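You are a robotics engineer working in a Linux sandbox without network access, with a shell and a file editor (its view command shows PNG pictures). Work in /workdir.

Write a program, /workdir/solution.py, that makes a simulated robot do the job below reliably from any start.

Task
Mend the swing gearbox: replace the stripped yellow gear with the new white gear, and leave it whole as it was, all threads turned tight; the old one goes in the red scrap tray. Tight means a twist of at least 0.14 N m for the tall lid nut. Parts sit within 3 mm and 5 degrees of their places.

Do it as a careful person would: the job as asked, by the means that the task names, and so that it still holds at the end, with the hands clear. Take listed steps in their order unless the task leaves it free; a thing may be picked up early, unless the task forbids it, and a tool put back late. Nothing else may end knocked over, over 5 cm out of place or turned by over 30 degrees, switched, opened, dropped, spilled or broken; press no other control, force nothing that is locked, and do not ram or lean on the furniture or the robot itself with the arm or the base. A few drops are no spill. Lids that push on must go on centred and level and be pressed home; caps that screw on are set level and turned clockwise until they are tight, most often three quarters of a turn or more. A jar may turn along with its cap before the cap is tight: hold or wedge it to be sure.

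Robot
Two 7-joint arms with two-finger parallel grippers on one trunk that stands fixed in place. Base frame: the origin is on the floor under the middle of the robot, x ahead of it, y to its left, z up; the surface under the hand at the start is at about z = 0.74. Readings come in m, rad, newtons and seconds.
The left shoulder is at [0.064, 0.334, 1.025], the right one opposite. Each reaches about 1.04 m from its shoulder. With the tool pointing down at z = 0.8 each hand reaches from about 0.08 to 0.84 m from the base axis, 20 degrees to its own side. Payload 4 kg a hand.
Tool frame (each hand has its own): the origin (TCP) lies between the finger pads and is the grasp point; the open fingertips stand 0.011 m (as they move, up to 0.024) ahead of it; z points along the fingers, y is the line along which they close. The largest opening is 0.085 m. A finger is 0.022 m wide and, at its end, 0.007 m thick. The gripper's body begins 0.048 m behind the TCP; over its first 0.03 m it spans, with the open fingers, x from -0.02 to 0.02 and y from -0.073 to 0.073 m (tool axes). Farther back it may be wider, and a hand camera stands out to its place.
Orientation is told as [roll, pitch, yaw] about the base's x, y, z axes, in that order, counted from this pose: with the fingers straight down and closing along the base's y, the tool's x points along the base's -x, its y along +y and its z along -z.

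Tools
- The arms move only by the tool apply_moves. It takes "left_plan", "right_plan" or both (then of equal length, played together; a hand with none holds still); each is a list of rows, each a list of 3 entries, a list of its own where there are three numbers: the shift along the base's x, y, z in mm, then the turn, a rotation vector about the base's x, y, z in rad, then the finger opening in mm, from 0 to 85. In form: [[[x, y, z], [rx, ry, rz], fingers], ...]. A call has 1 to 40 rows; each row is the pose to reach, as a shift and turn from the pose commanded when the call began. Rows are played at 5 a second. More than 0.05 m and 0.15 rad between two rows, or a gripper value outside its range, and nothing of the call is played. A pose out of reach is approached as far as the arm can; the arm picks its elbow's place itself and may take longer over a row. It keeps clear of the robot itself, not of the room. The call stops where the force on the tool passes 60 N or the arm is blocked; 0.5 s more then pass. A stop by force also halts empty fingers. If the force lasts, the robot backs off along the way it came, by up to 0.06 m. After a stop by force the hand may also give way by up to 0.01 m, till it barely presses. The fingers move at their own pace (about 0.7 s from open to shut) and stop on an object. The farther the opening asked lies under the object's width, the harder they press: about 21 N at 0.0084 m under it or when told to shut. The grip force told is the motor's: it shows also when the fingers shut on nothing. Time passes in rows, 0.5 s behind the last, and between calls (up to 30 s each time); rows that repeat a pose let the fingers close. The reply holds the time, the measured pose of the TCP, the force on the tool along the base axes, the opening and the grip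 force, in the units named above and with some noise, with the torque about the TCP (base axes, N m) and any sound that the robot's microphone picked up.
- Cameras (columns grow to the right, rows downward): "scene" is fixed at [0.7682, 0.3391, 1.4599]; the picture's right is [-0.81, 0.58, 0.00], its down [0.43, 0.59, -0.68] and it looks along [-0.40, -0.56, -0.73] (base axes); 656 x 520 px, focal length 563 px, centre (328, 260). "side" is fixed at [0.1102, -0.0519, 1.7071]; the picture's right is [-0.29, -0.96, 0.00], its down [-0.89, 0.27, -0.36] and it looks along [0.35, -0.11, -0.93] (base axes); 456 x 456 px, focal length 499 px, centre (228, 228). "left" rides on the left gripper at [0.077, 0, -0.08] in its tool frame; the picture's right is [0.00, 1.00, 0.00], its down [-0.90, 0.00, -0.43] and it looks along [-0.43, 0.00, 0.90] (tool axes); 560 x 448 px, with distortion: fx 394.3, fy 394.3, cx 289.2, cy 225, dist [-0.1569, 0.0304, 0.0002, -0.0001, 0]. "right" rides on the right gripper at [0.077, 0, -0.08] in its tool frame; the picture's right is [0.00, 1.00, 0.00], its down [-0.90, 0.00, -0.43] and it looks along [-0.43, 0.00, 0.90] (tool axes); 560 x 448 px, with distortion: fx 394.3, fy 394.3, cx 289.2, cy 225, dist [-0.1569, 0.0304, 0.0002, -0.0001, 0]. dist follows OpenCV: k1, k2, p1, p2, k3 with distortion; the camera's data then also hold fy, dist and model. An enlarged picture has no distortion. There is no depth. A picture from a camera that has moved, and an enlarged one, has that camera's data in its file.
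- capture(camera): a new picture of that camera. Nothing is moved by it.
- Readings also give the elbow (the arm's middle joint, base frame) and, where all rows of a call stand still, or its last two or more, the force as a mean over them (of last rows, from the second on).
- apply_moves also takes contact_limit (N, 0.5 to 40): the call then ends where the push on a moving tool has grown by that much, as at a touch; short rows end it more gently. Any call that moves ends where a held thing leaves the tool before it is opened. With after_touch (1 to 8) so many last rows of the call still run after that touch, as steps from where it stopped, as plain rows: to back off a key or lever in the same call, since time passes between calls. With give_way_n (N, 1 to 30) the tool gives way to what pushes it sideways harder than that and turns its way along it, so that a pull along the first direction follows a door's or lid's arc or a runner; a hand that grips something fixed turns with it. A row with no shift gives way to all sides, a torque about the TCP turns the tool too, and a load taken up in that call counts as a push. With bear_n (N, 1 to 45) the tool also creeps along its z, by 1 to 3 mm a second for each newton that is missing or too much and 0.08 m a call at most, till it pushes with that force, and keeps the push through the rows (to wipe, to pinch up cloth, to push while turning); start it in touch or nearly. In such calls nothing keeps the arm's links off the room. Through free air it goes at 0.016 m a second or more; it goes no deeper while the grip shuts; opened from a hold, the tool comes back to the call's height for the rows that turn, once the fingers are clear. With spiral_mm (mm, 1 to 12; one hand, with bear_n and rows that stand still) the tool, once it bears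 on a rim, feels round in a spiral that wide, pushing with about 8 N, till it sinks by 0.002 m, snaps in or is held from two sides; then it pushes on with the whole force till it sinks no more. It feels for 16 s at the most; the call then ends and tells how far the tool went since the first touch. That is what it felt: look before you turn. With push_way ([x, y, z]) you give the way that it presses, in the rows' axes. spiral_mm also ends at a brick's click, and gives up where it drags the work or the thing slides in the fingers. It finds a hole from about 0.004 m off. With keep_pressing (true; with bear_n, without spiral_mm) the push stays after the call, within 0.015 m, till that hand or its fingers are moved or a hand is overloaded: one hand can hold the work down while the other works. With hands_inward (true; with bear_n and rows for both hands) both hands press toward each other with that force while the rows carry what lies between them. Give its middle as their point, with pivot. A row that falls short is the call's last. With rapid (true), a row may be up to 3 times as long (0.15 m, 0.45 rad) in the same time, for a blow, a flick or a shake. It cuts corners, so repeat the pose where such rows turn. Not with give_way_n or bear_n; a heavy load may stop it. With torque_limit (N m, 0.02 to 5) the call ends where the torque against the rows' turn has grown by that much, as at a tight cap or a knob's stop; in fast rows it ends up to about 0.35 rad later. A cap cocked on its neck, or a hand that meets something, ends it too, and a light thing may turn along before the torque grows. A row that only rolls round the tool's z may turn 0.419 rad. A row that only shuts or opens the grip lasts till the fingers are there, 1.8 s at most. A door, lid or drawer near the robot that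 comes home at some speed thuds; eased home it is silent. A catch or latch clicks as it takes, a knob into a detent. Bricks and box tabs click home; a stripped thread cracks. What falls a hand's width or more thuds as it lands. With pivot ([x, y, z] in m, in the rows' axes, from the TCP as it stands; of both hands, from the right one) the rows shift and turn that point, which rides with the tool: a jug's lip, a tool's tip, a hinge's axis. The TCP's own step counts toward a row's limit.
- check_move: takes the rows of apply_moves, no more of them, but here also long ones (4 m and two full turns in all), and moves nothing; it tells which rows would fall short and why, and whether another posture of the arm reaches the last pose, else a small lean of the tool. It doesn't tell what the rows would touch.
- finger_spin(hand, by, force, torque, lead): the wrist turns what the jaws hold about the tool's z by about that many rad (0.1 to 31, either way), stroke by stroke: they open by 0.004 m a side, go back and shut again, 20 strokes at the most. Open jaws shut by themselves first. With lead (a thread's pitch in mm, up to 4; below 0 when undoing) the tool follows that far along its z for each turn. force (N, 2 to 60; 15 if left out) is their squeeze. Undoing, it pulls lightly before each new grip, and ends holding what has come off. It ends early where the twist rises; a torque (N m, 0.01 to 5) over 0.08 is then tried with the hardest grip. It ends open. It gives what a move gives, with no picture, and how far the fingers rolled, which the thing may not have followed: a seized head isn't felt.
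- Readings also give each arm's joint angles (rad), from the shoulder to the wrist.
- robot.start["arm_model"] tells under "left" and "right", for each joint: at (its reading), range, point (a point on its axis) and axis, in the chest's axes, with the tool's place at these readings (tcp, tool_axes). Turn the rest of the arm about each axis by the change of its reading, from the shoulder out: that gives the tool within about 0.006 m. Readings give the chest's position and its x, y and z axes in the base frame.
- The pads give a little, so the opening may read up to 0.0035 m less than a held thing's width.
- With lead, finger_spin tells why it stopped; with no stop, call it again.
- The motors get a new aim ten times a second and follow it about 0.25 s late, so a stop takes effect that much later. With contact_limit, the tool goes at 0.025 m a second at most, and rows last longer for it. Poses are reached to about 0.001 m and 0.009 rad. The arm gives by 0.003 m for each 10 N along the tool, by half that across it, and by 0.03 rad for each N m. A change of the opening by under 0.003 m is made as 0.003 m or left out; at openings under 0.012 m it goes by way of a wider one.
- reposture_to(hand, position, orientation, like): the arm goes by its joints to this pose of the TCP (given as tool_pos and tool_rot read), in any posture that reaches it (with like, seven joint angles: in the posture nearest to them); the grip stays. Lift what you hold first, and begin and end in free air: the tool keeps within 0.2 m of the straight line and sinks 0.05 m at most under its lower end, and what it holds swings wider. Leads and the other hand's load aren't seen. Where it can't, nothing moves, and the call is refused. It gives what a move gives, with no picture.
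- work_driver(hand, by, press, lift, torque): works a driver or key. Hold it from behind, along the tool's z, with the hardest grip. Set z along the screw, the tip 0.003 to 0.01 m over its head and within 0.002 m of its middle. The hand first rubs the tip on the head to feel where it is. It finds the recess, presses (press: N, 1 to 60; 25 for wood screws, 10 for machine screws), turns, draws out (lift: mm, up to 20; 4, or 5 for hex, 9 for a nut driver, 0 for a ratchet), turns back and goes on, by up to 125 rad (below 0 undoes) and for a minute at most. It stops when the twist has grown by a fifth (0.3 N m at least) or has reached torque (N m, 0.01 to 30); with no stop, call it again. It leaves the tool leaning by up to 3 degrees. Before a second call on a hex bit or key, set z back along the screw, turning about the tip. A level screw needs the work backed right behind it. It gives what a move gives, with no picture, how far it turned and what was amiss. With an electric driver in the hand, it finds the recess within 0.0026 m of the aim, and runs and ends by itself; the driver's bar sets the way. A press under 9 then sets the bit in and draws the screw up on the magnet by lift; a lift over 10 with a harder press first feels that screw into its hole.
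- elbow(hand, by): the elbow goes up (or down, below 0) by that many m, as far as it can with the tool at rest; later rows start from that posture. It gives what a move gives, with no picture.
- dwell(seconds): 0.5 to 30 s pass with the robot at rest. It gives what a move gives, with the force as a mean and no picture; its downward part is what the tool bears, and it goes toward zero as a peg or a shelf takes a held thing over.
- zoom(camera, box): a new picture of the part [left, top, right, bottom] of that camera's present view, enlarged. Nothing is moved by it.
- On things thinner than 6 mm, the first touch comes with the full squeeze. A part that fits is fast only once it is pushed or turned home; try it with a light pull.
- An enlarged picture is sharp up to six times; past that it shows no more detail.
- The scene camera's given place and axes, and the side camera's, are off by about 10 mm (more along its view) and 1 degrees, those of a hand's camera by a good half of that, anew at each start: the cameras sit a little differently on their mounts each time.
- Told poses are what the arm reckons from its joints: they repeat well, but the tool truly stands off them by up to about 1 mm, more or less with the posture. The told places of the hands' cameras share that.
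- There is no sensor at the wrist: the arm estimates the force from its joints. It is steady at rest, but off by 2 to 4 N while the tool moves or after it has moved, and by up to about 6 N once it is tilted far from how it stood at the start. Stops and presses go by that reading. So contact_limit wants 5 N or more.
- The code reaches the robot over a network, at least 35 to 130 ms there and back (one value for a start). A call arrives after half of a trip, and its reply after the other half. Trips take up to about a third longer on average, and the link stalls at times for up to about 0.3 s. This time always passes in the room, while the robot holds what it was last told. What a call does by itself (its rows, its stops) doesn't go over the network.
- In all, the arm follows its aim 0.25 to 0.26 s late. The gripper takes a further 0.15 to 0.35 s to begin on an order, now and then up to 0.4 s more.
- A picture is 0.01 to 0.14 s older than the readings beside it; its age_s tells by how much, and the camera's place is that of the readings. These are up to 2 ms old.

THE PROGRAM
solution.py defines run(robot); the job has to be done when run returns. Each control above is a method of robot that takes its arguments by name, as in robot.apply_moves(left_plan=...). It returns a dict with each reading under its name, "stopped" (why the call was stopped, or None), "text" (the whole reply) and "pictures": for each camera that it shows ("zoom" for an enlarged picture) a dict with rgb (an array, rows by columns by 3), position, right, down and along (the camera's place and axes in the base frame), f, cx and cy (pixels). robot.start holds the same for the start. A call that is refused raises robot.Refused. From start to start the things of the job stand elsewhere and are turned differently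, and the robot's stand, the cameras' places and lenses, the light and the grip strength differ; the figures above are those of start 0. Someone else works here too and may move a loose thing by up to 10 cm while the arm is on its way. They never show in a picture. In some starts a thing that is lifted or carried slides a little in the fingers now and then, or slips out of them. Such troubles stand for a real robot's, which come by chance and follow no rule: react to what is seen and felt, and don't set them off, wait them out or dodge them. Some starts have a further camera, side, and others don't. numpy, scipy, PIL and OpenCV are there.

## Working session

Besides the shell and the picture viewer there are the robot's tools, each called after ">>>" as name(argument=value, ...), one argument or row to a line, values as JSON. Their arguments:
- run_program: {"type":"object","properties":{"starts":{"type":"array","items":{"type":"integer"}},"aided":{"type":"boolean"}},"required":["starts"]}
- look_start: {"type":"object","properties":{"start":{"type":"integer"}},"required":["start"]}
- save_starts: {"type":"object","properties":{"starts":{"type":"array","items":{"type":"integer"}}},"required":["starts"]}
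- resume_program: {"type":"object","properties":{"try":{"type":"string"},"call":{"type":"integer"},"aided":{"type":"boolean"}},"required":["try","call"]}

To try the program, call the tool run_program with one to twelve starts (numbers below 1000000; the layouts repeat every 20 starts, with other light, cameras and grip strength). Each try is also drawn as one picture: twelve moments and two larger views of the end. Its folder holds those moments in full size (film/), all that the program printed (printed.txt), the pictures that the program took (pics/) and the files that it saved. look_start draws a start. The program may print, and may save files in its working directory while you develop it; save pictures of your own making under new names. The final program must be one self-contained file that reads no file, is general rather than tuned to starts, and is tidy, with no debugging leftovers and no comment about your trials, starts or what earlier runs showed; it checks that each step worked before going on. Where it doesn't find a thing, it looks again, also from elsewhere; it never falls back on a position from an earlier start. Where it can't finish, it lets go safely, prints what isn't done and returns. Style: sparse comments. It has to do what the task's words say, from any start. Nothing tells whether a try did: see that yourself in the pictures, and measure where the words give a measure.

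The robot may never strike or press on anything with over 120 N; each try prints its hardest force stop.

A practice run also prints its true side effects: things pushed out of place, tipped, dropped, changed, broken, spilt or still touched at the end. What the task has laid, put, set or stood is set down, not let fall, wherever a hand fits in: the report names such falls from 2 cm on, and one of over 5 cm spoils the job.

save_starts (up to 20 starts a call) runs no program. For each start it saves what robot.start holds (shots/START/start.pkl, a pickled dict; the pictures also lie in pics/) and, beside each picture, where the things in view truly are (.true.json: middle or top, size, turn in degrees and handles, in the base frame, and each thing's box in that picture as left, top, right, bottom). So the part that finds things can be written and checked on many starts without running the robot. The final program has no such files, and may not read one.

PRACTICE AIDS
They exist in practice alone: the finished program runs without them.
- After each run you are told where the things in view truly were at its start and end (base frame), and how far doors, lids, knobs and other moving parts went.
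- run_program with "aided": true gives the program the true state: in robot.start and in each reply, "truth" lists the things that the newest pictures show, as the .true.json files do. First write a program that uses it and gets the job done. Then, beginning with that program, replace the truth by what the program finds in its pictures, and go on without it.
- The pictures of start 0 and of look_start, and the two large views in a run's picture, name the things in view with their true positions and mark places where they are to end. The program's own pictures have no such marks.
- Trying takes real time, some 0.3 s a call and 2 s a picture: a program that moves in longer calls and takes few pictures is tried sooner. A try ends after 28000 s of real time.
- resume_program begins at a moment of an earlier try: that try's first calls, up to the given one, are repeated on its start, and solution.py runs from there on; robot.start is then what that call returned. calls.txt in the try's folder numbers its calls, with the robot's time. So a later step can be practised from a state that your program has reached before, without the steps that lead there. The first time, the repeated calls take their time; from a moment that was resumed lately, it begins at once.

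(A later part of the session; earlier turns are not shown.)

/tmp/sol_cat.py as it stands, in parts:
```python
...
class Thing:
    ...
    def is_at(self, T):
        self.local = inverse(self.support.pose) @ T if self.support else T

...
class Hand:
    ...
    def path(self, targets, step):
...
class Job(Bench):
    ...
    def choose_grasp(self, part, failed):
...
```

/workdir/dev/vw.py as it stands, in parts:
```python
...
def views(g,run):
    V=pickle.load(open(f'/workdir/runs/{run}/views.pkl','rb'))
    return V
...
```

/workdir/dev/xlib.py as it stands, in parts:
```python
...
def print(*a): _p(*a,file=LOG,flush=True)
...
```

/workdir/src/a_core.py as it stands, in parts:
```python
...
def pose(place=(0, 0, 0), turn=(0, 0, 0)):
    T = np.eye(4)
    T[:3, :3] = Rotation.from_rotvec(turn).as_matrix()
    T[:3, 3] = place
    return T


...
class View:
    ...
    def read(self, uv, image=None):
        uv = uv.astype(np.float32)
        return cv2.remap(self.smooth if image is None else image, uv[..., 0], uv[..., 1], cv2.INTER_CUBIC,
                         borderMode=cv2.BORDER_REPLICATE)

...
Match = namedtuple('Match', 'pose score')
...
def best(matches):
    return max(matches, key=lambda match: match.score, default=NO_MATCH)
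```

```bash
cd /workdir; cat src/d_hand.py; sed -n 1,250p src/e_job.py
```

```text
# ---------------------------------------------------------------- the arm

CAMERA, SIGHT = np.array([-77.0, 0.0, 80.0]), np.array([0.43, 0.0, -0.903])
SHOULDER = np.array([64.0, -334.0, 1025.0])
UPPER_ARM, FOREARM, WRIST = 421.0, 314.0, 310.0
LOWEST_YAW = 0.45
INWARD_POSTURE = [1.2, 0.25, 0.8, 1.7, 0.15, 1.45, -2.0]


class Dropped(Exception):
    """The part has left the fingers."""


def viewpoint(point, yaw, tilt, distance, roll=0.0):
    """The pose of the hand from which its camera looks straight at a point."""
    T = spun(yaw) @ pose(turn=[0, tilt, 0]) @ pose(turn=[roll, 0, 0])
    return placed(T, point - mapped(T, CAMERA + SIGHT * distance))


def wrist_yaw(T):
    """The heading as an angle within the wrist's range."""
    return (heading(T) - LOWEST_YAW) % (2 * PI) + LOWEST_YAW


def strain(T):
    """How near a pose brings the elbow or the wrist to a limit; beyond 1 it is out of reach."""
    arm = mapped(T, UP * WRIST) - SHOULDER
    span, way = np.linalg.norm(arm), unit(arm)
    bend = np.arccos(np.clip((span ** 2 + FOREARM ** 2 - UPPER_ARM ** 2) / (2 * span * FOREARM), -1, 1))
    forearm = way * np.cos(bend) + unit(way * way[2] - UP) * np.sin(bend)
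    wrist_bend = np.arccos(np.clip(-forearm @ T[:3, 2], -1, 1))
    return max(abs(span - 485) / 239, wrist_bend / 2.0, abs(wrist_yaw(T) - 3.6) / 2.85)


class Hand:
    """The right gripper. Its frame is the tool's, turned so that z points up when the fingers point down."""

    def __init__(self, robot):
        self.robot, self.fix, self.mounts, self.snapped = robot, np.eye(4), [], False
        self.opening, self.held, self.grasp = 85.0, None, None
        self.note(robot.start)
        self.aim = self.pose

    def note(self, reply):
        turn = Rotation.from_euler('xyz', reply['right_tool_rot']).as_rotvec()
        self.pose = pose(np.array(reply['right_tool_pos']) * 1000, turn)
        self.width = reply['right_grip_width'] * 1000
        self.wrist = reply['right_joint angles'][6]
        self.elbow = np.array(reply['right_elbow']) * 1000
        self.stopped = reply['stopped'] or ('out of reach' if 'out of reach' in reply['text'] else '')
        self.snapped |= 'snap' in reply['text']

    def elbow_strays(self):
        """Tells whether the elbow has drifted toward the wall or the trunk, beyond its swing with the heading."""
        inward = unit(np.cross(UP, mapped(self.pose, UP * WRIST) - SHOULDER))
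        return not 0 < (self.elbow - SHOULDER) @ inward + 45 * (wrist_yaw(self.pose) - 1.3) < 200

    def overhang(self, T):
        """How far the gripper and what it holds reach below the TCP."""
        points = gripper(self.opening).corners
        if self.held:
            points = np.vstack([points, mapped(self.held.local, self.held.corners)])
        return -(points @ T[2, :3]).min()

    def path(self, targets, step):
        poses, A, middle = [], self.aim, self.wrist + 3.3
        yaw = middle + wrap(heading(A) - middle)
        for B in targets:
            a = np.r_[A[:3, 3], yaw, rotvec(spun(-yaw) @ A)]
            yaw = yaw + wrap(heading(B) - yaw) if abs(wrap(heading(B) - yaw)) < 0.1 else wrist_yaw(B)
            b = np.r_[B[:3, 3], yaw, rotvec(spun(-yaw) @ B)]
            count = int(max(gap(A, B) / step, (abs(b[3] - a[3]) + np.linalg.norm((b - a)[4:])) / 0.148)) + 1
            poses += [pose(x[:3], UP * x[3]) @ pose(turn=x[4:]) for x in np.linspace(a, b, count + 1)[1:]]
            A = B
        return poses

    def rows(self, poses):
        rows, turn = [], np.zeros(3)
        for T in poses:
            short = rotvec(T @ inverse(self.aim))
            long = short * (1 - 2 * PI / (np.linalg.norm(short) + 1e-12))
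            turn = min(short, long, key=lambda way: np.linalg.norm(way - turn))
            rows.append([(T - self.aim)[:3, 3].tolist(), turn.tolist(), float(self.opening)])
        return rows

    def easy(self, *targets):
        """Tells whether the way through the targets stays off the limits at which the arm swings its elbow about."""
        bound = max(0.95, strain(self.aim) + 0.01, strain(targets[-1]) + 0.01)
        return all(strain(T) <= bound for T in self.path(targets, 40))

    def reaches(self, *targets):
        rows = self.rows(self.path(targets, 45))
        rows = rows[::-1][::len(rows) // 40 + 1][::-1]
        return 'every row is in reach' in self.robot.check_move(right_plan=rows)['text']

    def move(self, *targets, step=40, rest=0, **options):
        """Go through the targets in rows of `step` mm; tells whether nothing stopped the hand."""
        poses = self.path(targets, step)
        poses += poses[-1:] * rest
        for first in range(0, len(poses), 40):
            start, played = self.aim, poses[first:first + 40]
            self.note(self.robot.apply_moves(right_plan=self.rows(played), **options))
            self.aim = self.pose if self.stopped or 'bear_n' in options else played[-1]
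            if 'as was asked' in self.stopped and 'contact_limit' in options:
                way = (played[-1] - start)[:3, 3]
                share = (self.pose - start)[:3, 3] @ way / (way @ way + 1e-9)
                self.aim = placed(min(played, key=lambda T: gap(T, self.pose)), start[:3, 3] + share * way)
            if self.held and (self.width < self.grasp.width - 5 or 'left the tool' in self.stopped):
                raise Dropped()
            if self.stopped:
                return False
        return True

    def fingers(self, opening):
        self.opening = opening
        self.move(self.aim, rest=1)

    def press(self, force, **options):
        self.move(self.aim, rest=2, bear_n=force, **options)

    def twist(self, angle, torque):
        """Turn on clockwise what is between the fingers; tells whether it took that torque."""
        self.note(self.robot.finger_spin(hand='right', by=angle, force=35, torque=torque, lead=PITCH))
        self.aim, self.opening = self.pose, self.width
        return 'torque' in self.stopped

    def reposture(self, T):
        place, angles = (T[:3, 3] / 1000).tolist(), Rotation.from_matrix(T[:3, :3]).as_euler('xyz').tolist()
        try:
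            self.note(self.robot.reposture_to(hand='right', position=place, orientation=angles, like=INWARD_POSTURE))
            self.aim = self.pose
        except self.robot.Refused:
            print('The arm keeps its posture.')

    def view(self, reply):
        picture = next(iter(reply['pictures'].values()))
        if 'zoom' not in reply['pictures']:
            told = told_camera(picture)
            self.mounts.append(inverse(self.pose) @ told)
            self.pose = told @ inverse(np.mean(self.mounts, axis=0))
        return View(picture, self.fix, [(finger_mask(self.width), self.pose)])

    def look(self):
        wide = self.view(self.robot.capture(camera='right'))
        lag = inverse(self.aim) @ self.pose
        self.aim = self.aim @ pose(0.5 * lag[:3, 3], 0.3 * rotvec(lag))
        return wide

    def zoom(self, wide, points, margin):
        """An enlarged picture of these points, which the picture just taken shows."""
        uv, size = wide.project(np.array(points)), np.array(wide.rgb.shape[1::-1])
        half = size * np.clip(((np.ptp(uv, axis=0) / 2 + margin * wide.scale(points[0])) / size).max(), 0.1, 0.45)
        centre = np.clip((uv.min(0) + uv.max(0)) / 2, half, size - half)
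        return self.view(self.robot.zoom(camera='right', box=np.r_[centre - half, centre + half].astype(int).tolist()))

    def inspect(self, points, margin):
        wide = self.look()
        return [wide, self.zoom(wide, points, margin)]


def park_left_arm(robot):
    shift = np.array([280.0, 500.0, 1130.0]) - np.array(robot.start['left_tool_pos']) * 1000
    steps = np.linspace(0, shift, int(np.linalg.norm(shift) / 45) + 2)[1:]
    robot.apply_moves(left_plan=[[step.tolist(), [0, 0, 0], 85] for step in steps])


# ---------------------------------------------------------------- grasps

# The hand's pose in the part's frame, the width between the pads, their opening, and whether it is the carrying grasp.
Grasp = namedtuple('Grasp', 'local width opening proper')
PITCHES = np.arange(-0.75, 1.11, 0.05)
VERTICALS = np.c_[-np.sin(PITCHES), 0 * PITCHES, np.cos(PITCHES)]


def stances(part, grasp):
    """For each pitch of the hand: how badly a part so held would settle when let go, and the hand's height for it."""
    held = inverse(grasp.local)
    lows = (mapped(held, part.corners) @ VERTICALS.T).min(0)
    falls = (lows + 0.5 - (gripper(grasp.opening).corners @ VERTICALS.T).min(0)).clip(0)
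    tilts = np.arccos(np.clip(VERTICALS @ held[:3, 2], -1, 1))
    upsets = [(rest, np.abs(tilts - rest) + 0.02 * falls) for rest, _ in part.rests]
    costs = np.min([rest + 0.5 * upset + 4 * (upset > (0.45 if rest else part.steady)) for rest, upset in upsets], 0)
    return costs + 0.03 * falls + 20 * (falls > 6) + 0.1 * np.abs(PITCHES), falls - lows


def proper_grasps(part, opening):
    return [Grasp(pose(part.hold) @ spun(np.arctan2(-way[0], way[1])), part.width, opening, True)
            for way in part.pinches[0].ways]


def side_grasps(part):
    """Grasps of a loose part at any pitch, with the pads more or less far over it, and their costs."""
    T = part.pose
    floor = mapped(T, part.corners)[:, 2].min()
    for rank, pinch in enumerate(part.pinches):
        for across in pinch.ways @ T[:3, :3].T:
            if abs(across[2]) > 0.55:
                continue
            if pinch.ways is ENDWISE and abs(across[2]) < 0.25:
                across = unit(across * [1, 1, 0])
            frame = pose(mapped(T, pinch.point))
            ahead = unit(np.cross(across, UP))
            frame[:3, :3] = np.c_[ahead, across, np.cross(ahead, across)]
            for pitch, aside, depth in product(PITCHES[::3], (0, -5, 5, -8.5, 8.5), (10, 7, 5, 3.5)):
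                hand = frame @ pose(turn=(0, pitch, 0)) @ pose((aside, 0, tip_reach(pinch.width) - depth))
                grasp = Grasp(inverse(T) @ hand, pinch.width, min(pinch.width + 14, 85), False)
                if strain(hand) < 1 and mapped(hand, gripper(grasp.opening).corners)[:, 2].min() > floor + 0.5:
                    cost = 4 * stances(part, grasp)[0].min() + 0.5 * rank
                    cost += 2 * abs(across[2]) + (aside / 8) ** 4 + 5 / depth
                    yield cost, grasp
                    yield cost + 1, grasp._replace(opening=pinch.width + 6)


# ---------------------------------------------------------------- the bench

SURVEY = [(390, -300), (390, -130), (390, 40)]
WIDER_SURVEY = [(300, -220), (500, -220), (500, 0), (300, 0), (390, 200), (390, -400)]
ROUND_GEARBOX = [(PI / 2, 0, 180, 0), (PI / 2, 0.35, 190, 0), (PI / 2 + 0.6, 0, 200, 0.3),
                 (PI, 0, 200, 0), (3 * PI / 2, 0, 200, 0), (PI + 0.6, 0.35, 260, 0)]
ROUND_PART = [(PI / 2, 0.45), (PI / 2, -0.05), (PI, 0), (3 * PI / 2, 0), (5.9, 0)]
CRUISE = TABLE + 135
WRIST_ROOM, ELBOW_ROOM = 150, 320
HOME = pose((400, -130, 1030), UP * PI / 2)
FAINT, SEEN, SURE = 0.22, 0.3, 0.42


class Bench:
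    """What is known of the things on the table, and how to get about and look at them."""

    def __init__(self, robot):
        self.hand = Hand(robot)
        self.room = Thing('room', ROOM)
        self.gearbox, self.board, self.tray = Thing('gearbox', GEARBOX), Thing('board', BOARD), Thing('tray', TRAY)
        self.knob, self.nuts, self.lid, self.spring = knob(), [nut() for _ in STUDS], lid(), spring()
        self.old, self.new = gear('old gear', yellow), gear('new gear', white)
        self.parts = [self.knob, *self.nuts, self.lid, self.spring, self.old, self.new]
        self.things = [self.gearbox, self.board, self.tray, *self.parts]

    def others(self, *things, room=False):
        known = [other for other in self.things + [self.room] * room if other.local is not None]
        return [(other.shape, other.pose) for other in known if other not in things]

    def clearance(self, T, body, *spared):
        """The least gap between a body that moves with the hand and anything known."""
        points, back = mapped(T, body.points), inverse(T)
        return min((min(shape.distance(mapped(inverse(P), points)), body.distance(mapped(back @ P, shape.points)))
                    for shape, P in self.others(*spared, room=True)), default=np.inf)

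    def route(self, target):
        """The poses over the hand and over the target between which it clears everything."""
        ends = self.hand.aim, target
        height = CRUISE + max(map(self.hand.overhang, ends))
        return [raised(T, max(0, height - T[2, 3])) for T in ends]

    def go_home(self):
        hand = self.hand
        if not hand.easy(*self.route(HOME)):
            self.cruise(placed(hand.aim, HOME[:3, 3] + [60, 0, 0]))
        if self.cruise(HOME) or hand.aim[2, 3] - hand.overhang(hand.aim) > CRUISE + 50:
            hand.reposture(HOME)

    def passable(self, target, *further):
        """Tells whether the way to a pose is easy on the arm and clear of wall, sill and leaflet."""
        hand, way = self.hand, [*self.route(target), target, *further]
        if not hand.easy(*way):
            return False
        poses = [] if self.room.local is None else [inverse(self.room.pose) @ T for T in hand.path(way, 20)]
        return all(WALLS.distance(mapped(T, gripper(hand.opening).points)) > 0 for T in poses)

    def off_wall(self, point, room):
        return self.room.local is None or point[1] > self.room.pose[1, 3] - room

    def elbow_clear(self):
        return self.off_wall(self.hand.elbow, ELBOW_ROOM)

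    def travel(self, target):
        """Go to a pose over the work, if need be from a fresh posture; tells whether the hand got there."""
        hand = self.hand
        if hand.elbow_strays() and gap(hand.aim, target) > 60 or not self.elbow_clear() or not self.passable(target):
            self.go_home()
        return self.passable(target) and self.cruise(target) and self.elbow_clear()

    def traverse(self, route, rest=0):
        """Follow a route; toward the wall in short stages, with an eye on the elbow."""
        hand = self.hand
        if self.off_wall(mapped(route[-1], UP * WRIST), WRIST_ROOM):
            return hand.move(*route, rest=rest)
        poses = hand.path(route, 40) + route[-1:] * rest
        return all(hand.move(*poses[i:i + 4]) and self.elbow_clear() for i in range(0, len(poses), 4))

    def cruise(self, target):
        hand, route = self.hand, self.route(target)
        if np.hypot(*(target - hand.aim)[:2, 3]) < 4 and swing(hand.aim, target) < 0.1:
            arrived = hand.move(target, step=5, rest=1, contact_limit=10)
        elif gap(route[1], target) < 1:
            arrived = self.traverse(route, rest=2)
        else:
            arrived = self.traverse(route) and self.elbow_clear()
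            arrived = arrived and hand.move(target, step=5, rest=1, contact_limit=10)
        if not arrived:
            hand.move(raised(hand.aim, 25), rest=2)
        return arrived

    def look_at(self, point, yaw=PI / 2, tilt=0.35, distance=440, roll=0.0):
        """A view of a point, from as near the given side as reach and room allow; none if they don't."""
        for pitch, side in (0, 0), (-0.15, 0), (0, 0.2), (0.2, 0), (-0.3, 0), (0, -0.2), (0, 0.4), (0.4, 0):
            T = viewpoint(np.asarray(point, float), yaw, tilt + pitch, distance, roll + side)
            if strain(T) < 1 and self.clearance(T, gripper(self.hand.opening), self.hand.held) > 8:
                self.travel(T)
                return [self.hand.look()]
        return []

    def survey(self, places):
        return [view for x, y in places for view in self.look_at((x, y, TABLE))]

    def enlarged(self, part, wide, point):
        return self.hand.zoom(wide, [point], 22 + 1.3 * part.size)

    def close_views(self, part, point):
        """Enlarged views of a part at this point, from three sides from which nothing hides it."""
        wides, views, others = [], [], self.others(part)
        for yaw, tilt in ROUND_PART:
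            eye = mapped(viewpoint(point, yaw, tilt, 260), CAMERA)
            front = point + UP * 4 + unit(eye - point) * 12
            hidden = any(shape.hides(mapped(inverse(T), [front]), mapped(inverse(T), eye))[0] for shape, T in others)
            for wide in self.look_at(point, yaw, tilt, 260) if len(views) < 3 and not hidden else ():
                wides.append(wide)
                views.append(self.enlarged(part, wide, point))
        self.check_neighbours(point, wides)
        return views

    def check_neighbours(self, point, views):
        """Measure anew the tray and the board where they stand next to a point, as fingers may have pushed them."""
        for thing in self.tray, self.board:
            if views and thing.shape.distance(mapped(inverse(thing.pose), [point])) < 35:
                T, score = follow(thing.shape, thing.pose, views, self.others(thing), 15)
                if score > SEEN:
                    thing.is_at(T)

    def find_everything(self):
        self.hand.reposture(viewpoint(np.r_[SURVEY[0], TABLE], PI / 2, 0.35, 440))
        views = self.survey(SURVEY)
        rough = find_gearbox(views)
        if rough.score < 0.5:
            views += self.survey(WIDER_SURVEY[:-1])
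            rough = find_gearbox(views)
        if rough.score < 0.3:
            raise Trouble('the gearbox was not found')
        rough = pose([*rough.pose[:2, 3], TABLE]) @ spun(heading(rough.pose))
        close = [view for way in ROUND_GEARBOX for view in self.look_at(mapped(rough, [0, -7, 90]), *way)]
        match = calibrate(close + views[1:2], rough)
        if match.score < 0.5:
            raise Trouble('the gearbox could not be measured')
        self.hand.fix = close[0].fix
        for view in views:
            view.fix = self.hand.fix
        self.gearbox.is_at(match.pose)
        self.room.is_at(pose(match.pose[:3, 3]))
        self.assign_seats()
        self.find_support(self.tray, views)
        self.find_support(self.board, views)
        likely = spots(views, white, self.new.size, TABLE + 15, self.others(self.board, self.tray, room=True))
        self.seek(self.new, likely[0] if likely else self.gearbox.pose[:3, 3])

    def assign_seats(self):
        seats = [(self.knob, 0, 99, SHAFT_TOP, PI), (self.lid, 0, 58, SHAFT_TOP, PI / 2),
                 (self.spring, 0, 72, SHAFT_TOP, PI / 2), (self.old, 0, 52, SHAFT_TOP, PI / 2)]
        for part, y, z, top, yaw in seats + [(nut, y, 62, STUD_TOP, PI) for nut, y in zip(self.nuts, STUDS)]:
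            part.seat = part.place = Place(self.gearbox, pose([0, y, z]), top - z, yaw + heading(self.gearbox.pose))
            part.support, part.local = self.gearbox, part.seat.local

    def find_support(self, thing, views=()):
        """Find the tray or the board, or the gearbox anew."""
        others = self.others(thing, *(part for part in self.parts if part.support is thing))
        for places in ([] if views else SURVEY), WIDER_SURVEY:
            views = [*views, *self.survey(places)]
            if thing is self.gearbox:
                match = best(follow(GEARBOX, thing.pose, [view], self.others(thing), 120) for view in views)
            else:
                match = find_oblong(thing.shape, views, (95, 255) if thing is self.tray else (15, 95), others)
            if match.pose is None:
                continue
            T = pose([*match.pose[:2, 3], self.room.pose[2, 3]]) @ spun(heading(match.pose))
            close = self.look_at(T[:3, 3], PI if thing is self.tray else PI / 2, 0.05, 270) or views
            T, score = follow(thing.shape, T, close, others, 10)
            if thing is self.board:
                close = close + self.look_at(T[:3, 3], PI / 2, 0.6, 270)
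                T, _ = best(fit(PEGS, T @ spun(turn), close, [1, 1, 1, 1e-3, 1e-3, 0.02], (2, 1.2, 0.8, 0.5), others)
                            for turn in (0, PI))
            if score > 0.25:
                return thing.is_at(T)
        raise Trouble(f'the {thing.name} was not found')

    def find_on_post(self, part, place):
        seat = place.support.pose @ place.local
        views = self.close_views(part, mapped(seat, part.centre) + UP * 5)
        if not views:
            return NO_MATCH
        matches = []
        for rise in 0, 4, 8:
            poses = [raised(seat, rise) @ spun(spin) for spin in part.spins(0.072)[:4]]
            start = scan(part.shape, poses, views, 3, part.size / 25)[0]
            matches.append(refit(part, start, views, self.others(part), 1e-3))
        return best(match for match in matches if np.hypot(*(match.pose - seat)[:2, 3]) < 3)

    def likely_spots(self, part, wide):
        """Where a picture may show the part: on open ground, or on things of other colours."""
        unlike = [other for other in self.parts if other.paint is not part.paint]
        others, places = self.others(room=True), []
        for known, count in (others, 4), (self.others(self.gearbox, self.board, self.tray, *unlike, room=True), 3):
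            fresh = [spot for spot in spots([wide], part.tint, part.size, TABLE + 15, known)
                     if all(np.linalg.norm(spot - seen) > part.size for seen in places)]
            places += [spot for spot in fresh if levels(spot, wide, others)][:count]
        return places

    def find_near(self, part, point, *guesses):
        views, others = self.close_views(part, point), self.others(part, room=True)
        if not views:
            return best(guesses)
        return best([find_part(part, point, views, others), *(refit(part, T, views, others, 0.12) for T, _ in guesses)])

    def find_loose(self, part, wide):
        """Enlarge the likeliest spots of the picture just taken, and measure the best of them from near."""
        others, guess = self.others(part, room=True), NO_MATCH
        for spot in self.likely_spots(part, wide):
            if guess.score < 0.55:
                guess = best([guess, find_part(part, spot, [self.enlarged(part, wide, spot)], others)])
        return self.find_near(part, mapped(guess.pose, part.centre), guess) if guess.score > FAINT else NO_MATCH

    def sweep(self, part, places, yaw=PI / 2, tilt=0.35):
        for x, y, *_ in places:
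            for wide in self.look_at((x, y, TABLE), yaw, tilt, 420):
                yield self.find_loose(part, wide), None

    def sightings(self, part, near, places):
        for place in places:
            if place and place.post:
                yield self.find_on_post(part, place), place
        yield from self.sweep(part, [near])
        yield from self.sweep(part, [near], 3 * PI / 2, 0.1)
        for yaw in 3 * PI / 2, 5.9, PI / 2:
            yield from self.sweep(part, [self.gearbox.pose[:3, 3]], yaw, 0)
        for y in (14, -24) if self.lid.place is not self.lid.seat else ():
            yield self.find_near(part, mapped(self.gearbox.pose, (0, y, 62))), None
        yield from self.sweep(part, SURVEY + WIDER_SURVEY)

    def seek(self, part, near, places=()):
        """Find a part: on the posts of these places, round a point, round and in the gearbox, all over the table."""
        part.support = part.local = part.place = None
        found = [(FAINT, None, None)]
        for (T, score), place in self.sightings(part, near, places):
            if T is not None:
                found.append((score * 0.7 ** part.missed(T), T, place))
            if found[-1][0] > SURE:
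                break
        _, T, part.place = max(found, key=lambda sighting: sighting[0])
        if T is None:
            raise Trouble(f'the {part.name} was not found')
        part.lay(part.place.support if part.place else self.room, T)

    def seek_again(self, part):
        part.misses.append(part.pose)
```

```bash
cd /workdir; sed -n 250,630p src/e_job.py
```

```text
        part.misses.append(part.pose)
        self.seek(part, part.middle, [part.place])

    def track(self, support, views):
        """Bring the pose of a support up to date; tells whether it stood about where it was believed."""
        if support is self.room:
            return True
        before, others = support.pose, self.others(support)
        T, score = follow(support.shape, before, views, others, 15)
        if support is self.board:
            T, _ = fit(PEGS, T, views, [0.6, 0.6, 0.1, 1e-4, 1e-4, 0.005], (1, 0.6, 0.4), others)
        if score < FAINT or gap(before, T) > 4:
            self.find_support(support)
            return False
        support.is_at(T)
        return True

    def sight(self, part, views):
        """Measure a part where it is believed to be; tells whether it is there."""
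        T, upright = part.pose, lean(part.pose) < 0.05
        play = 0.7 if part.place and part.place.post and part is not self.spring else 2.0
        slack = [play, play, 0.2, 1e-3, 1e-3, part.spin_slack] if upright else [play, play, 0.4, 0.02, 0.02, 0.04]
        turns = (0, -0.07, 0.07, 0.14) if part.period == TOOTH else (0,)
        match = best(fit(part.outline(T), T @ spun(turn), views, slack, (reach, 0.6, 0.4), self.others(part),
                         inverse(T) @ pose(part.middle)) for turn in turns for reach in (1, 2.5))
        seen = match.score > (SEEN if upright else FAINT)
        if seen:
            part.is_at(match.pose)
        return seen

    def sight_held(self, part, views):
        """Measure how the part sits between the pads, along which it may have slid."""
        axes, others = inverse(part.local) @ pose(-UP * 15), self.others(part)

        def fitted(slide, slack, reach):
            start, slack = self.hand.pose @ raised(part.local, -slide), slack + [0.003, 0.003, part.spin_slack]
            return fit(part.outline(start), start, views, slack, (reach, 0.6, 0.4), others, axes)

        firm = best(fitted(0, [1, 0.3, 0.15], reach) for reach in (1, 1.8))
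        slid = best(fitted(slide, [0.1, 0.3, 1], 1) for slide in range(2, 13, 2))
        sideways = abs((inverse(self.hand.pose) @ firm.pose - part.local)[0, 3])
        match = slid if slid.score > firm.score * (1.15 if sideways < 1.5 else 0.95) else firm
        if match.score > FAINT:
            part.is_at(match.pose)


# ---------------------------------------------------------------- the job

STROKE = (0.9, 5.9)

# `bodies` are the shapes that need room at the pose, each with the things that it may touch.
Option = namedtuple('Option', 'cost pose bodies choice')


class Job(Bench):
    def __init__(self, robot):
        super().__init__(robot)
        self.steps = []

    def ranked(self, options, room, shunned):
        """Options from the cheapest on; less than `room` round the gripper, or likeness to a shunned pose, costs."""
        strains = [strain(option.pose) for option in options]
        queue = [(options[i].cost + 10 * max(0, load - 0.85), i, 0) for i, load in enumerate(strains) if load < 1]
        heapq.heapify(queue)
        while queue:
            cost, i, stage = heapq.heappop(queue)
            _, T, bodies, _ = options[i]
            if stage < 2 and any(gap(T, bad) < 45 and swing(T, bad) < 0.25 for bad in shunned):
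                heapq.heappush(queue, (cost + 6, i, 2))
            elif stage % 2 == 0:
                tight = min(self.clearance(T, *body) for body in bodies)
                around = min(self.clearance(way, *bodies[0]) for way in (raised(T, 4), T @ pose(UP * 35)))
                if tight > -6:
                    heapq.heappush(queue, (cost + 0.5 * max(0, room - around) + 6 * max(0, -tight), i, stage + 1))
            else:
                yield options[i]

    def choose(self, options, room, failed=()):
        """The best option that is in reach, if need be from a fresh posture."""
        for patience in 6, 40:
            shunned = list(failed)
            for _, T, _, choice in islice(self.ranked(options, room, shunned), patience):
                if self.passable(T @ pose(UP * 35), T) and self.hand.reaches(*self.route(T), T):
                    return choice
                shunned.append(T)
            self.go_home()
        raise Trouble('a place is out of reach')

    def choose_grasp(self, part, failed):
        yaw = part.place.yaw if part.place else PI / 2
        grasps = [(0.0 if part.place else 1.0, grasp) for grasp in proper_grasps(part, part.opening)]
        if not part.place:
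            grasps += [(0.0, grasp) for grasp in proper_grasps(part, part.width + 14)]
            grasps += [(3 + cost, grasp) for cost, grasp in side_grasps(part)]
        options = []
        for cost, grasp in grasps:
            T, body = part.pose @ grasp.local, gripper(grasp.opening)
            bodies = [(body, part)] if part.place else [(body,), (jaws(grasp.opening), part)]
            options.append(Option(cost + 0.1 * abs(wrist_yaw(T) - yaw) + lean(T), T, bodies, grasp))
        return self.choose(options, 1.5 if part.place else 4, failed)

    def inspect(self, part, *points):
        return self.hand.inspect([part.middle, *points], 10 + 0.8 * part.width)

    def take(self, part):
        """Pick a part up, from above if it stands free."""
        hand, failed = self.hand, []
        for _ in range(8):
            try:
                grasp = self.choose_grasp(part, failed)
            except Trouble:
                if part.place or part.missed(part.pose):
                    raise
                self.seek_again(part)
                continue
            post = part.place.post if part.place else 0
            hover = pose(UP * (max(post, part.height) + 38 - part.hold[2] if grasp.proper else 35))
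            hand.opening = min(grasp.opening + 12, 85)
            arrived = self.travel(part.pose @ grasp.local @ hover)
            views = self.inspect(part)
            if not self.track(part.support, views):
                continue
            if not self.sight(part, views):
                self.seek_again(part)
            elif arrived and self.grip(part, grasp, hover):
                return part.misses.clear()
            else:
                failed.append(part.pose @ grasp.local)
                if not part.place:
                    self.seek(part, part.middle)
        raise Trouble(f'the {part.name} could not be taken')

    def grip(self, part, grasp, hover):
        """Close on the part and draw it off its place; tells whether it is in the hand."""
        hand, T = self.hand, part.pose @ grasp.local
        threaded = part in self.nuts and part.place is part.seat
        if threaded:
            T = placed(spun(STROKE[0]), T[:3, 3])
        hand.opening, hand.grasp = grasp.opening, grasp
        hand.move(T @ hover, rest=1)
        hand.move(T, step=4, contact_limit=7)
        if gap(hand.pose, T) < 2.5:
            hand.fingers(grasp.width - 9)
            if not -2.5 < hand.width - grasp.width < 1.2:
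                part.misses.append(part.pose)
            elif (not threaded or self.unscrew(part)) and self.draw_off(part):
                return True
            hand.fingers(grasp.opening)
        hand.move(hand.aim @ hover, step=10)
        return False

    def draw_off(self, part):
        hand, place, support, start = self.hand, part.place, part.support, self.hand.aim
        if part is self.old and not self.new.seat:
            self.new.seat = place._replace(local=place.local @ spun(heading(part.local)))
        part.lay(hand, part.pose)
        hand.held, part.place = part, None
        way = [raised(start, place.post + 14)] if place else [raised(start @ pose(UP * back), 4) for back in (0, 40)]
        if any(hand.move(*way, step=4, contact_limit=14) for _ in range(2 if place is self.knob.seat else 1)):
            return True
        hand.move(start, step=4, contact_limit=7)
        part.lay(support, part.pose)
        hand.held, part.place = None, place
        return False

    def choose_spot(self, part, used):
        """The hand's pose for setting the held part down on free table: upright, or else handy for the next grasp."""
        grasp, others, options = self.hand.grasp, self.others(part), []
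        costs, heights = stances(part, grasp._replace(local=inverse(part.local)))
        for x, y in product(range(-135, 130, 20), range(-80, 340, 20)):
            spot = mapped(self.room.pose, (x, y, 0))
            free = min(shape.distance(mapped(inverse(T), [spot + UP * 3])) for shape, T in others) - part.size
            if free > 15 and strain(pose(spot + part.hold) @ spun(PI)) < 0.93:
                for yaw, k in product(np.arange(1, 6.3, 0.5), {costs.argmin(), (costs + 5 * np.abs(PITCHES)).argmin()}):
                    T = spun(yaw) @ pose(turn=(0, PITCHES[k], 0))
                    T = placed(T, spot + UP * heights[k] - mapped(T @ part.local, part.centre) * [1, 1, 0])
                    cost = 4 * costs[k] + 0.08 * max(0, 50 - free) + np.hypot(x, y) / 200 + 0.1 * yaw
                    if costs[k] > 1:
                        x_foot, y_foot = -(T @ part.local)[:2, 2]
                        righting = pose(spot + UP * 25) @ spun(np.arctan2(y_foot, x_foot)) @ pose(turn=(0, -0.45, 0))
                        cost += 20 * max(0, strain(righting) - 0.8) + 2 * abs(x_foot) + 0.04 * max(0, 90 - free)
                    options.append(Option(cost, raised(T, 10), [(gripper(grasp.opening), part)], T))
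        return self.choose(options, 10, used)

    def lay_down(self, part, used):
        """Set the held part on the table, with a pose of the hand that is not yet among the `used` ones."""
        hand = self.hand
        for _ in range(4):
            target = self.choose_spot(part, used)
            used.append(target)
            if self.travel(raised(target, 25)) and hand.move(raised(target, 12), step=4, contact_limit=7):
                break
        else:
            raise Trouble(f'no spot was reached for the {part.name}')
        hand.move(raised(target, -3), step=2, contact_limit=6)
        part.lay(self.room, part.pose)
        hand.held = part.place = None
        hand.fingers(hand.grasp.opening)
        hand.move(hand.aim @ pose(UP * 45), step=8)

    def stroke(self, nut, start, end, squeeze):
        """Turn a nut from one heading of the hand to another, following its thread."""
        hand, grasp = self.hand, mapped(nut.pose, nut.hold)
        if hand.opening > nut.width:
            hand.move(pose(grasp) @ spun(start))
            hand.fingers(nut.width - squeeze)
        rise = (end - start) * LEAD
        nut.is_at(raised(nut.pose, rise))
        hand.move(pose(grasp + UP * rise) @ spun(end))

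    def unscrew(self, nut):
        """Turn the nut until a light pull lifts it; tells whether it came free."""
        hand = self.hand
        for _ in range(12):
            self.stroke(nut, *STROKE, 9)
            if nut.local[2, 3] > nut.seat.local[2, 3] + THREAD:
                turned = hand.aim
                if hand.move(raised(turned, 5), step=1, contact_limit=6):
                    nut.is_at(raised(nut.pose, 5))
                    return True
                hand.move(turned, step=2)
                nut.is_at(raised(nut.pose, -0.4))
            hand.fingers(nut.opening)
        return False

    def tighten(self, nut, angle, torque):
        self.hand.fingers(nut.opening)
        self.hand.move(pose(mapped(nut.pose, nut.hold)) @ spun(3.5))
        return self.hand.twist(angle, torque)

    def screw(self, nut):
        """Run the nut down with a light grip, then tighten it in short turns; tells whether it is tight."""
        hand, axis = self.hand, pose(nut.pose[:3, 3])
        turns = np.linspace(0, wrist_yaw(hand.aim) - STROKE[0], 24)
        hand.move(*(raised(axis @ spun(-turn) @ inverse(axis) @ hand.aim, -turn * LEAD) for turn in turns[1:]))
        nut.local = raised(nut.seat.local, THREAD - turns[-1] * LEAD)
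        for _ in range(5):
            hand.fingers(nut.opening)
            self.stroke(nut, STROKE[1], STROKE[0] + 0.3, 4.5)
        nut.local = nut.seat.local
        tight = any(self.tighten(nut, 0.7, torque) for torque in [0.18] * 10 + [0.15] * 6)
        for torque in (0.21, 0.25) if tight else ():
            self.tighten(nut, 0.35, torque)
        return tight

    def push_home(self, knob):
        """Press on the knob's top with shut fingers; tells whether it snapped in."""
        hand = self.hand
        top = placed(hand.aim, mapped(knob.pose, UP * (knob.height + tip_reach(0))))
        hand.fingers(knob.opening)
        hand.move(raised(top, 10), step=10)
        hand.fingers(0)
        hand.move(raised(top, -3), step=2, contact_limit=6)
        for force in 26, 36:
            if not hand.snapped:
                hand.press(force)
        hand.move(raised(top, 10), step=10)
        return hand.snapped

    def choose_spin(self, part, place, offset):
        """The turn about its axis with which the held part best goes in its place."""
        seat, options = place.support.pose @ place.local, []
        for turn in np.arange(offset, 2 * PI - 0.01, part.period or PI / 12):
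            T = seat @ spun(turn) @ inverse(part.local)
            options.append(Option(0.1 * abs(wrist_yaw(T) - place.yaw), T, [(gripper(part.opening), part)], spun(turn)))
        return self.choose(options, 1.5)

    def put(self, part, place):
        """Set the held part in its place; tells whether it is there, and fast if it is to be."""
        hand = self.hand
        for attempt in range(4):
            local = place.local @ self.choose_spin(part, place, attempt // 2 * TOOTH / 2 if part is self.new else 0)
            arrived = self.travel(raised(place.support.pose @ local @ inverse(part.local), place.post + 14))
            views = self.inspect(part, mapped(place.support.pose @ local, UP * place.post))
            self.sight_held(part, views)
            if self.track(place.support, views) and arrived and self.lower(part, place, place.support.pose @ local):
                break
        else:
            return False
        hand.held, part.place = None, place
        part.support, part.local = place.support, local @ spun(heading(inverse(place.support.pose @ local) @ part.pose))
        fast = True
        if place is part.seat and part in (self.knob, *self.nuts):
            fast = self.push_home(part) if part is self.knob else self.screw(part)
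        hand.fingers(part.opening)
        above = part.pose[2, 3] + max(place.post, part.height) + 38
        hand.move(raised(hand.aim, above - hand.aim[2, 3]), step=10, rest=2)
        views = self.inspect(part)
        if place.post:
            self.track(place.support, views)
        return self.sight(part, views) and fast

    def lower(self, part, place, seat):
        """Lower the held part over its post, feeling for the hole if need be; tells whether it is down."""
        hand, target = self.hand, seat @ inverse(part.local)
        depth = THREAD if part in self.nuts and place is part.seat else 0.0

        def down():
            return part.pose[2, 3] < seat[2, 3] + depth + 3.5

        hand.snapped = False
        hand.move(raised(target, place.post + 8), step=5, rest=1)
        hand.move(raised(target, place.post + 6), raised(target, depth - 1.5), step=2, contact_limit=6)
        if not down():
            self.sight_held(part, self.inspect(part))
        if place.post and not down():
            hand.press(8, spiral_mm=3)
        if down():
            return True
        hand.move(raised(hand.aim, target[2, 3] + place.post + 14 - hand.aim[2, 3]), step=4, contact_limit=14)
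        return False

    def shift(self, part, place):
        """Bring a part to a place, or with none to a free spot of the table; whatever falls is picked up again."""
        used = []
        for _ in range(10):
            try:
                self.take(part)
                if place and self.hand.grasp.proper and self.put(part, place):
                    return
                if self.hand.held:
                    self.lay_down(part, used)
                    self.seek(part, part.middle)
                if not place:
                    return
            except Dropped:
                self.hand.held = None
                self.hand.fingers(part.opening)
                self.hand.move(self.route(self.hand.aim)[0], step=20)
                self.seek(part, self.hand.pose[:3, 3], [part.seat, part.parking])
        raise Trouble(f'the {part.name} would not go in its place')

    def assign_parking(self):
        for part, peg in (self.nuts[0], 0), (self.nuts[1], 1), (self.knob, 2), (self.spring, 3):
            part.parking = Place(self.board, pose([*PEG_PLACES[peg], BOARD_TOP]), PEG_TOP - BOARD_TOP, PI / 2)
        turn = PI * round(wrap(heading(self.gearbox.pose) - heading(self.board.pose)) / PI)
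        self.lid.parking = Place(self.board, pose([0, 0, BOARD_TOP]) @ spun(turn), 0, PI / 2)
        options = []
        for spot in product((-32, -16, 0, 16, 32), (-20, 0, 20), [4]):
            T = pose(mapped(self.tray.pose, spot + self.old.hold), UP * PI)
            cost = 0.006 * np.hypot(*spot[:2]) - 0.01 * T[1, 3]
            options.append(Option(cost, T, [(gripper(self.old.opening),)], pose(spot)))
        self.old.parking = Place(self.tray, self.choose(options, 10), 0, PI)

    def mend(self):
        removed = [self.knob, *self.nuts, self.lid, self.spring, self.old]
        fitted = [self.new, self.spring, self.lid, *self.nuts, self.knob]
        self.steps = [('take off', part) for part in removed] + [('fit', part) for part in fitted]
        self.find_everything()
        self.assign_parking()
        if lean(self.new.pose) > 0.1 or BOARD.distance(mapped(inverse(self.board.pose), [self.new.middle])) < 35:
            self.shift(self.new, None)
        while self.steps:
            action, part = self.steps[0]
            self.shift(part, part.seat if action == 'fit' else part.parking)
            self.steps.pop(0)

    def withdraw(self):
        """Set down what is held, and take the hand clear of the work."""
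        hand = self.hand
        try:
            if hand.held:
                self.lay_down(hand.held, [])
        except (Trouble, Dropped, hand.robot.Refused) as trouble:
            print(f'The {hand.held.name} could not be set down ({trouble}).')
            hand.held = None
        self.cruise(HOME)


def run(robot):
    job = Job(robot)
    try:
        park_left_arm(robot)
        job.mend()
        print('The gearbox is mended and the old gear is in the tray.')
    except (Trouble, robot.Refused, ValueError, cv2.error) as trouble:
        print(f'Stopped: {trouble}. Not done:', ', '.join(f'{action} the {part.name}' for action, part in job.steps))
    job.withdraw()
```

```bash
cd /workdir; python3 - <<'E'
import sys; sys.path.insert(0,'dev')
p='src/e_job.py'
s=open(p).read()
old="""        if not views:
            return best(guesses)
"""
new="""        if not views:
            return best(Match(T, 0.5 * score) for T, score in guesses)
"""
assert s.count(old)==1
open(p,'w').write(s.replace(old,new))
E
cat dev/t33.py; cat dev/t27.py | head -70; cat dev/build.sh; ls tries 2>/dev/null | tail -5; ls
```

```text
import sys; sys.path.insert(0,'/workdir/dev')
from t29 import *
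g['Hand'].reaches=lambda s,*a: True
g['Job'].go_home=lambda s: None
np.set_printoptions(precision=1,suppress=True,linewidth=200)
for a in sys.argv[1:]:
    run,n,kind=a.split(':'); V=pickle.load(open(f'/workdir/runs/{run}/views.pkl','rb')); d=[d for d in V if d['n']>int(n)][0]
    job=Job(R); th=list(d['things']); job.hand.aim=job.hand.pose=HOME; job.hand.wrist=-1.7
    for t in job.things:
        m=[x for x in th if x[0]==t.name]; t.is_at(m[0][2]); th=[x for x in th if x is not m[0]]
    job.room.is_at(pose(job.gearbox.pose[:3,3])); p={'n':job.nuts[0],'m':job.nuts[1],'s':job.spring,'g':job.new,'k':job.knob}[kind]
    got={}
    ch=Job.choose
    def spy(s,options,room,failed=()): got['o']=options; return ch(s,options,room,failed)
    job.choose=lambda *a: spy(job,*a)
    t=time.time(); q=job.choose_grasp(p,[]); H=p.pose@q.local; t=time.time()-t
    print(a,'w%.1f o%.0f lean %.2f yaw %.2f'%(q.width,q.opening,lean(H),wrist_yaw(H)),'cost %.1f'%[o.cost for o in got['o'] if o.choice is q][0],[np.round(job.clearance(H,*s),1).item() for o in got['o'] if o.choice is q for s in o.bodies],'%.0fs'%t,flush=True)
    if len(sys.argv)==2:
        rows=[(o.cost,o.choice.width,o.choice.opening,lean(o.pose)*10,wrist_yaw(o.pose),strain(o.pose)*10,*[job.clearance(o.pose,*s) for s in o.bodies],job.passable(o.pose@pose(UP*35),o.pose)) for o in got['o'] if abs(o.choice.width-p.pinches[-1].width)<.1]
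        rows.sort(key=lambda r:r[0]+6*max(0,-min(r[6:-1]))); print(len(rows)); print(np.array(rows[:6]))
"""planner on made-up lying parts"""
import sys,time; sys.path.insert(0,'/workdir/dev')
from vw import *
g=load(('a_core','b_models','c_find','d_hand','e_job')); globals().update({k:v for k,v in g.items() if not k.startswith('__') and k not in('views',)})
st=pickle.load(open('/workdir/shots/1/start.pkl','rb'))
class R: start=st; Refused=Exception
g['Hand'].reaches=lambda s,*a: True
g['Job'].go_home=lambda s: None
V=pickle.load(open('/workdir/runs/035_start60/views.pkl','rb')); th={n:P for n,s,P in V[-1]['things']}
rng=np.random.default_rng(1)
for kind in sys.argv[1].split(','):
  for k in range(int(sys.argv[2])):
    job=Job(R); job.hand.aim=job.hand.pose=HOME; job.hand.wrist=-1.7
    for t in job.gearbox,job.board,job.tray: t.is_at(th[t.name])
    job.room.is_at(pose(job.gearbox.pose[:3,3]))
    p={'new':job.new,'nut':job.nuts[0],'knob':job.knob,'lid':job.lid,'spring':job.spring}[kind]
    tilt,h=p.rests[1 if len(sys.argv)<4 else int(sys.argv[3])]
    while True:
        c=job.gearbox.pose[:3,3]+[rng.uniform(-150,150),rng.uniform(-150,300),h]
        for s,P,z in (BOARD,job.board.pose,12),(GEARBOX,job.gearbox.pose,8):
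            if s.distance(mapped(inverse(P),[c-UP*(h-3)]))<0: c=c+UP*z
        if min(s.distance(mapped(inverse(P),[c+UP*4])) for s,P in job.others(p))>min(h+3,p.size): break
    T=pose(c)@spun(rng.uniform(0,6.28))@pose(turn=(tilt,0,0))@pose(-p.centre)
    p.lay(job.room,T); t=time.time()
    out=[]; used=[]
    for cycle in range(5):
        try: gr=job.choose_grasp(p,[])
        except Trouble: out.append('TROUBLE'); break
        if gr.proper: out.append('DONE'); break
        H=p.pose@gr.local; clr=job.clearance(H,gripper(gr.opening))
        p.support=None; p.local=inverse(gr.local); job.hand.grasp=gr
        Q=job.choose_spot(p,used); used.append(Q); E=Q@p.local; rest,h=min([r for r in p.rests if not 0<r[0]<1],key=lambda r:abs(r[0]-lean(E)))
        out.append('[w%.0f l%.2f y%.1f c%.1f -> %s l%.2f y%.1f s%.2f t%.2f]'%(gr.width,lean(H),wrist_yaw(H),clr,(Q-job.room.pose)[:2,3].round(),lean(Q),wrist_yaw(Q),strain(Q),lean(E)))
        ax=np.cross(UP,E[:3,2])+1e-9; mid=mapped(E,p.centre); mid[2]=job.room.pose[2,3]+h
        N=pose(turn=unit(ax)*(rest-lean(E)))@E; p.lay(job.room,placed(N,mid-N[:3,:3]@p.centre))
    print(kind,(c-job.gearbox.pose[:3,3]).round(),*out,'%.0fs'%(time.time()-t),flush=True)
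#!/bin/bash
cd /workdir
if [ "$1" = final ]; then cat src/[a-e]_*.py > solution.py; else cat src/[a-e]_*.py src/z_dev.py $1 > solution.py; fi
python3 -m py_compile solution.py && wc -l solution.py
__pycache__
dev
pics
runs
shots
solution.py
src
start0
```

```bash
cd /workdir; export OMP_NUM_THREADS=1; ls runs | tail -40 | tr '\n' ' '; echo; ls runs/*/views.pkl | wc -l; cat > dev/t34.py <<'E'
"""grasp of the leaning new gear: present planner against the verified one"""
import sys,glob,time,pickle; sys.path.insert(0,'/workdir/dev')
import numpy as np
def load(d):
    g={}; exec(''.join(open(f).read() for f in sorted(glob.glob(d+'/[a-e]_*.py'))),g)
    g['Hand'].reaches=lambda s,*a: True; g['Job'].go_home=lambda s: None
    return g
G=[load('/workdir/dev/src_041'),load('/workdir/src')]
st=pickle.load(open('/workdir/shots/1/start.pkl','rb'))
class R: start=st; Refused=Exception
seen=set()
for f in sorted(glob.glob('/workdir/runs/0[34]*/views.pkl'),reverse=True):
    s=int(f.split('start')[1].split('/')[0])%20
    if s in seen or s not in (1,2,3,4,17,18): continue
    try: V=pickle.load(open(f,'rb'))
    except Exception: continue
    d=[d for d in V if any(x[0]=='new gear' for x in d['things']) and any(x[0]=='board' for x in d['things'])]
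    if not d: continue
    d=d[0]; P=[x[2] for x in d['things'] if x[0]=='new gear'][0]
    if P[2,2]>0.995: continue
    seen.add(s); out=[]
    for g in G:
        job=g['Job'](R); th=list(d['things']); job.hand.aim=job.hand.pose=g['HOME']; job.hand.wrist=-1.7
        for t in job.things:
            m=[x for x in th if x[0]==t.name]; t.is_at(m[0][2]); th=[x for x in th if x is not m[0]]
        job.room.is_at(g['pose'](job.gearbox.pose[:3,3])); p=job.new
        t=time.time(); q=job.choose_grasp(p,[]); H=p.pose@q.local
        out.append('p%d w%.1f o%.0f lean %.2f yaw %.2f at %s %.0fs'%(q.proper,q.width,q.opening,g['lean'](H),g['wrist_yaw'](H),q.local[:3,3].round(),time.time()-t))
    print(f.split('/')[-2],'gear lean %.2f'%np.arccos(P[2,2]),*out,sep=' | ',flush=True)
E
timeout 550 python3 dev/t34.py
```

```text
036_start16 036_start7 036_start9 037_start101 037_start103 037_start106 037_start108 037_start110 037_start112 037_start115 037_start117 038_start106 039_start103 039_start106 039_start112 040_start104 040_start105 040_start109 041_start72 041_start73 041_start74 041_start75 041_start76 041_start77 041_start78 041_start79 041_start80 041_start81 041_start82 041_start83 042_start121 042_start124 042_start127 042_start130 042_start133 042_start136 043_start141 043_start144 043_start147 043_start156 
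97
043_start144 | gear lean 0.63 | p1 w14.8 o29 lean 0.63 yaw 1.50 at [ 0.  0. 33.] 1s | p1 w14.8 o29 lean 0.63 yaw 1.50 at [ 0.  0. 33.] 2s
043_start141 | gear lean 0.63 | p0 w14.8 o29 lean 0.45 yaw 4.34 at [ 2.  3. 34.] 27s | p0 w14.8 o29 lean 0.45 yaw 4.34 at [ 2.  3. 34.] 29s
039_start103 | gear lean 0.70 | p1 w14.8 o29 lean 0.70 yaw 1.49 at [ 0.  0. 33.] 1s | p1 w14.8 o29 lean 0.70 yaw 1.49 at [ 0.  0. 33.] 1s
037_start117 | gear lean 0.55 | p1 w14.8 o29 lean 0.55 yaw 2.82 at [ 0.  0. 33.] 1s | p1 w14.8 o29 lean 0.55 yaw 2.82 at [ 0.  0. 33.] 2s
035_start62 | gear lean 0.65 | p1 w14.8 o29 lean 0.65 yaw 1.66 at [ 0.  0. 33.] 1s | p1 w14.8 o29 lean 0.65 yaw 1.66 at [ 0.  0. 33.] 1s
033_start58 | gear lean 0.63 | p1 w14.8 o29 lean 0.63 yaw 1.64 at [ 0.  0. 33.] 1s | p1 w14.8 o29 lean 0.63 yaw 1.64 at [ 0.  0. 33.] 2s
```

```bash
cd /workdir; dev/build.sh final; mkdir -p dev/src_044 && cp src/* dev/src_044/; python3 -m pyflakes solution.py 2>/dev/null | head; awk 'length>120' solution.py | wc -l; grep -n "open(\|truth\|pickle" solution.py
```

```text
1550 solution.py
0
```

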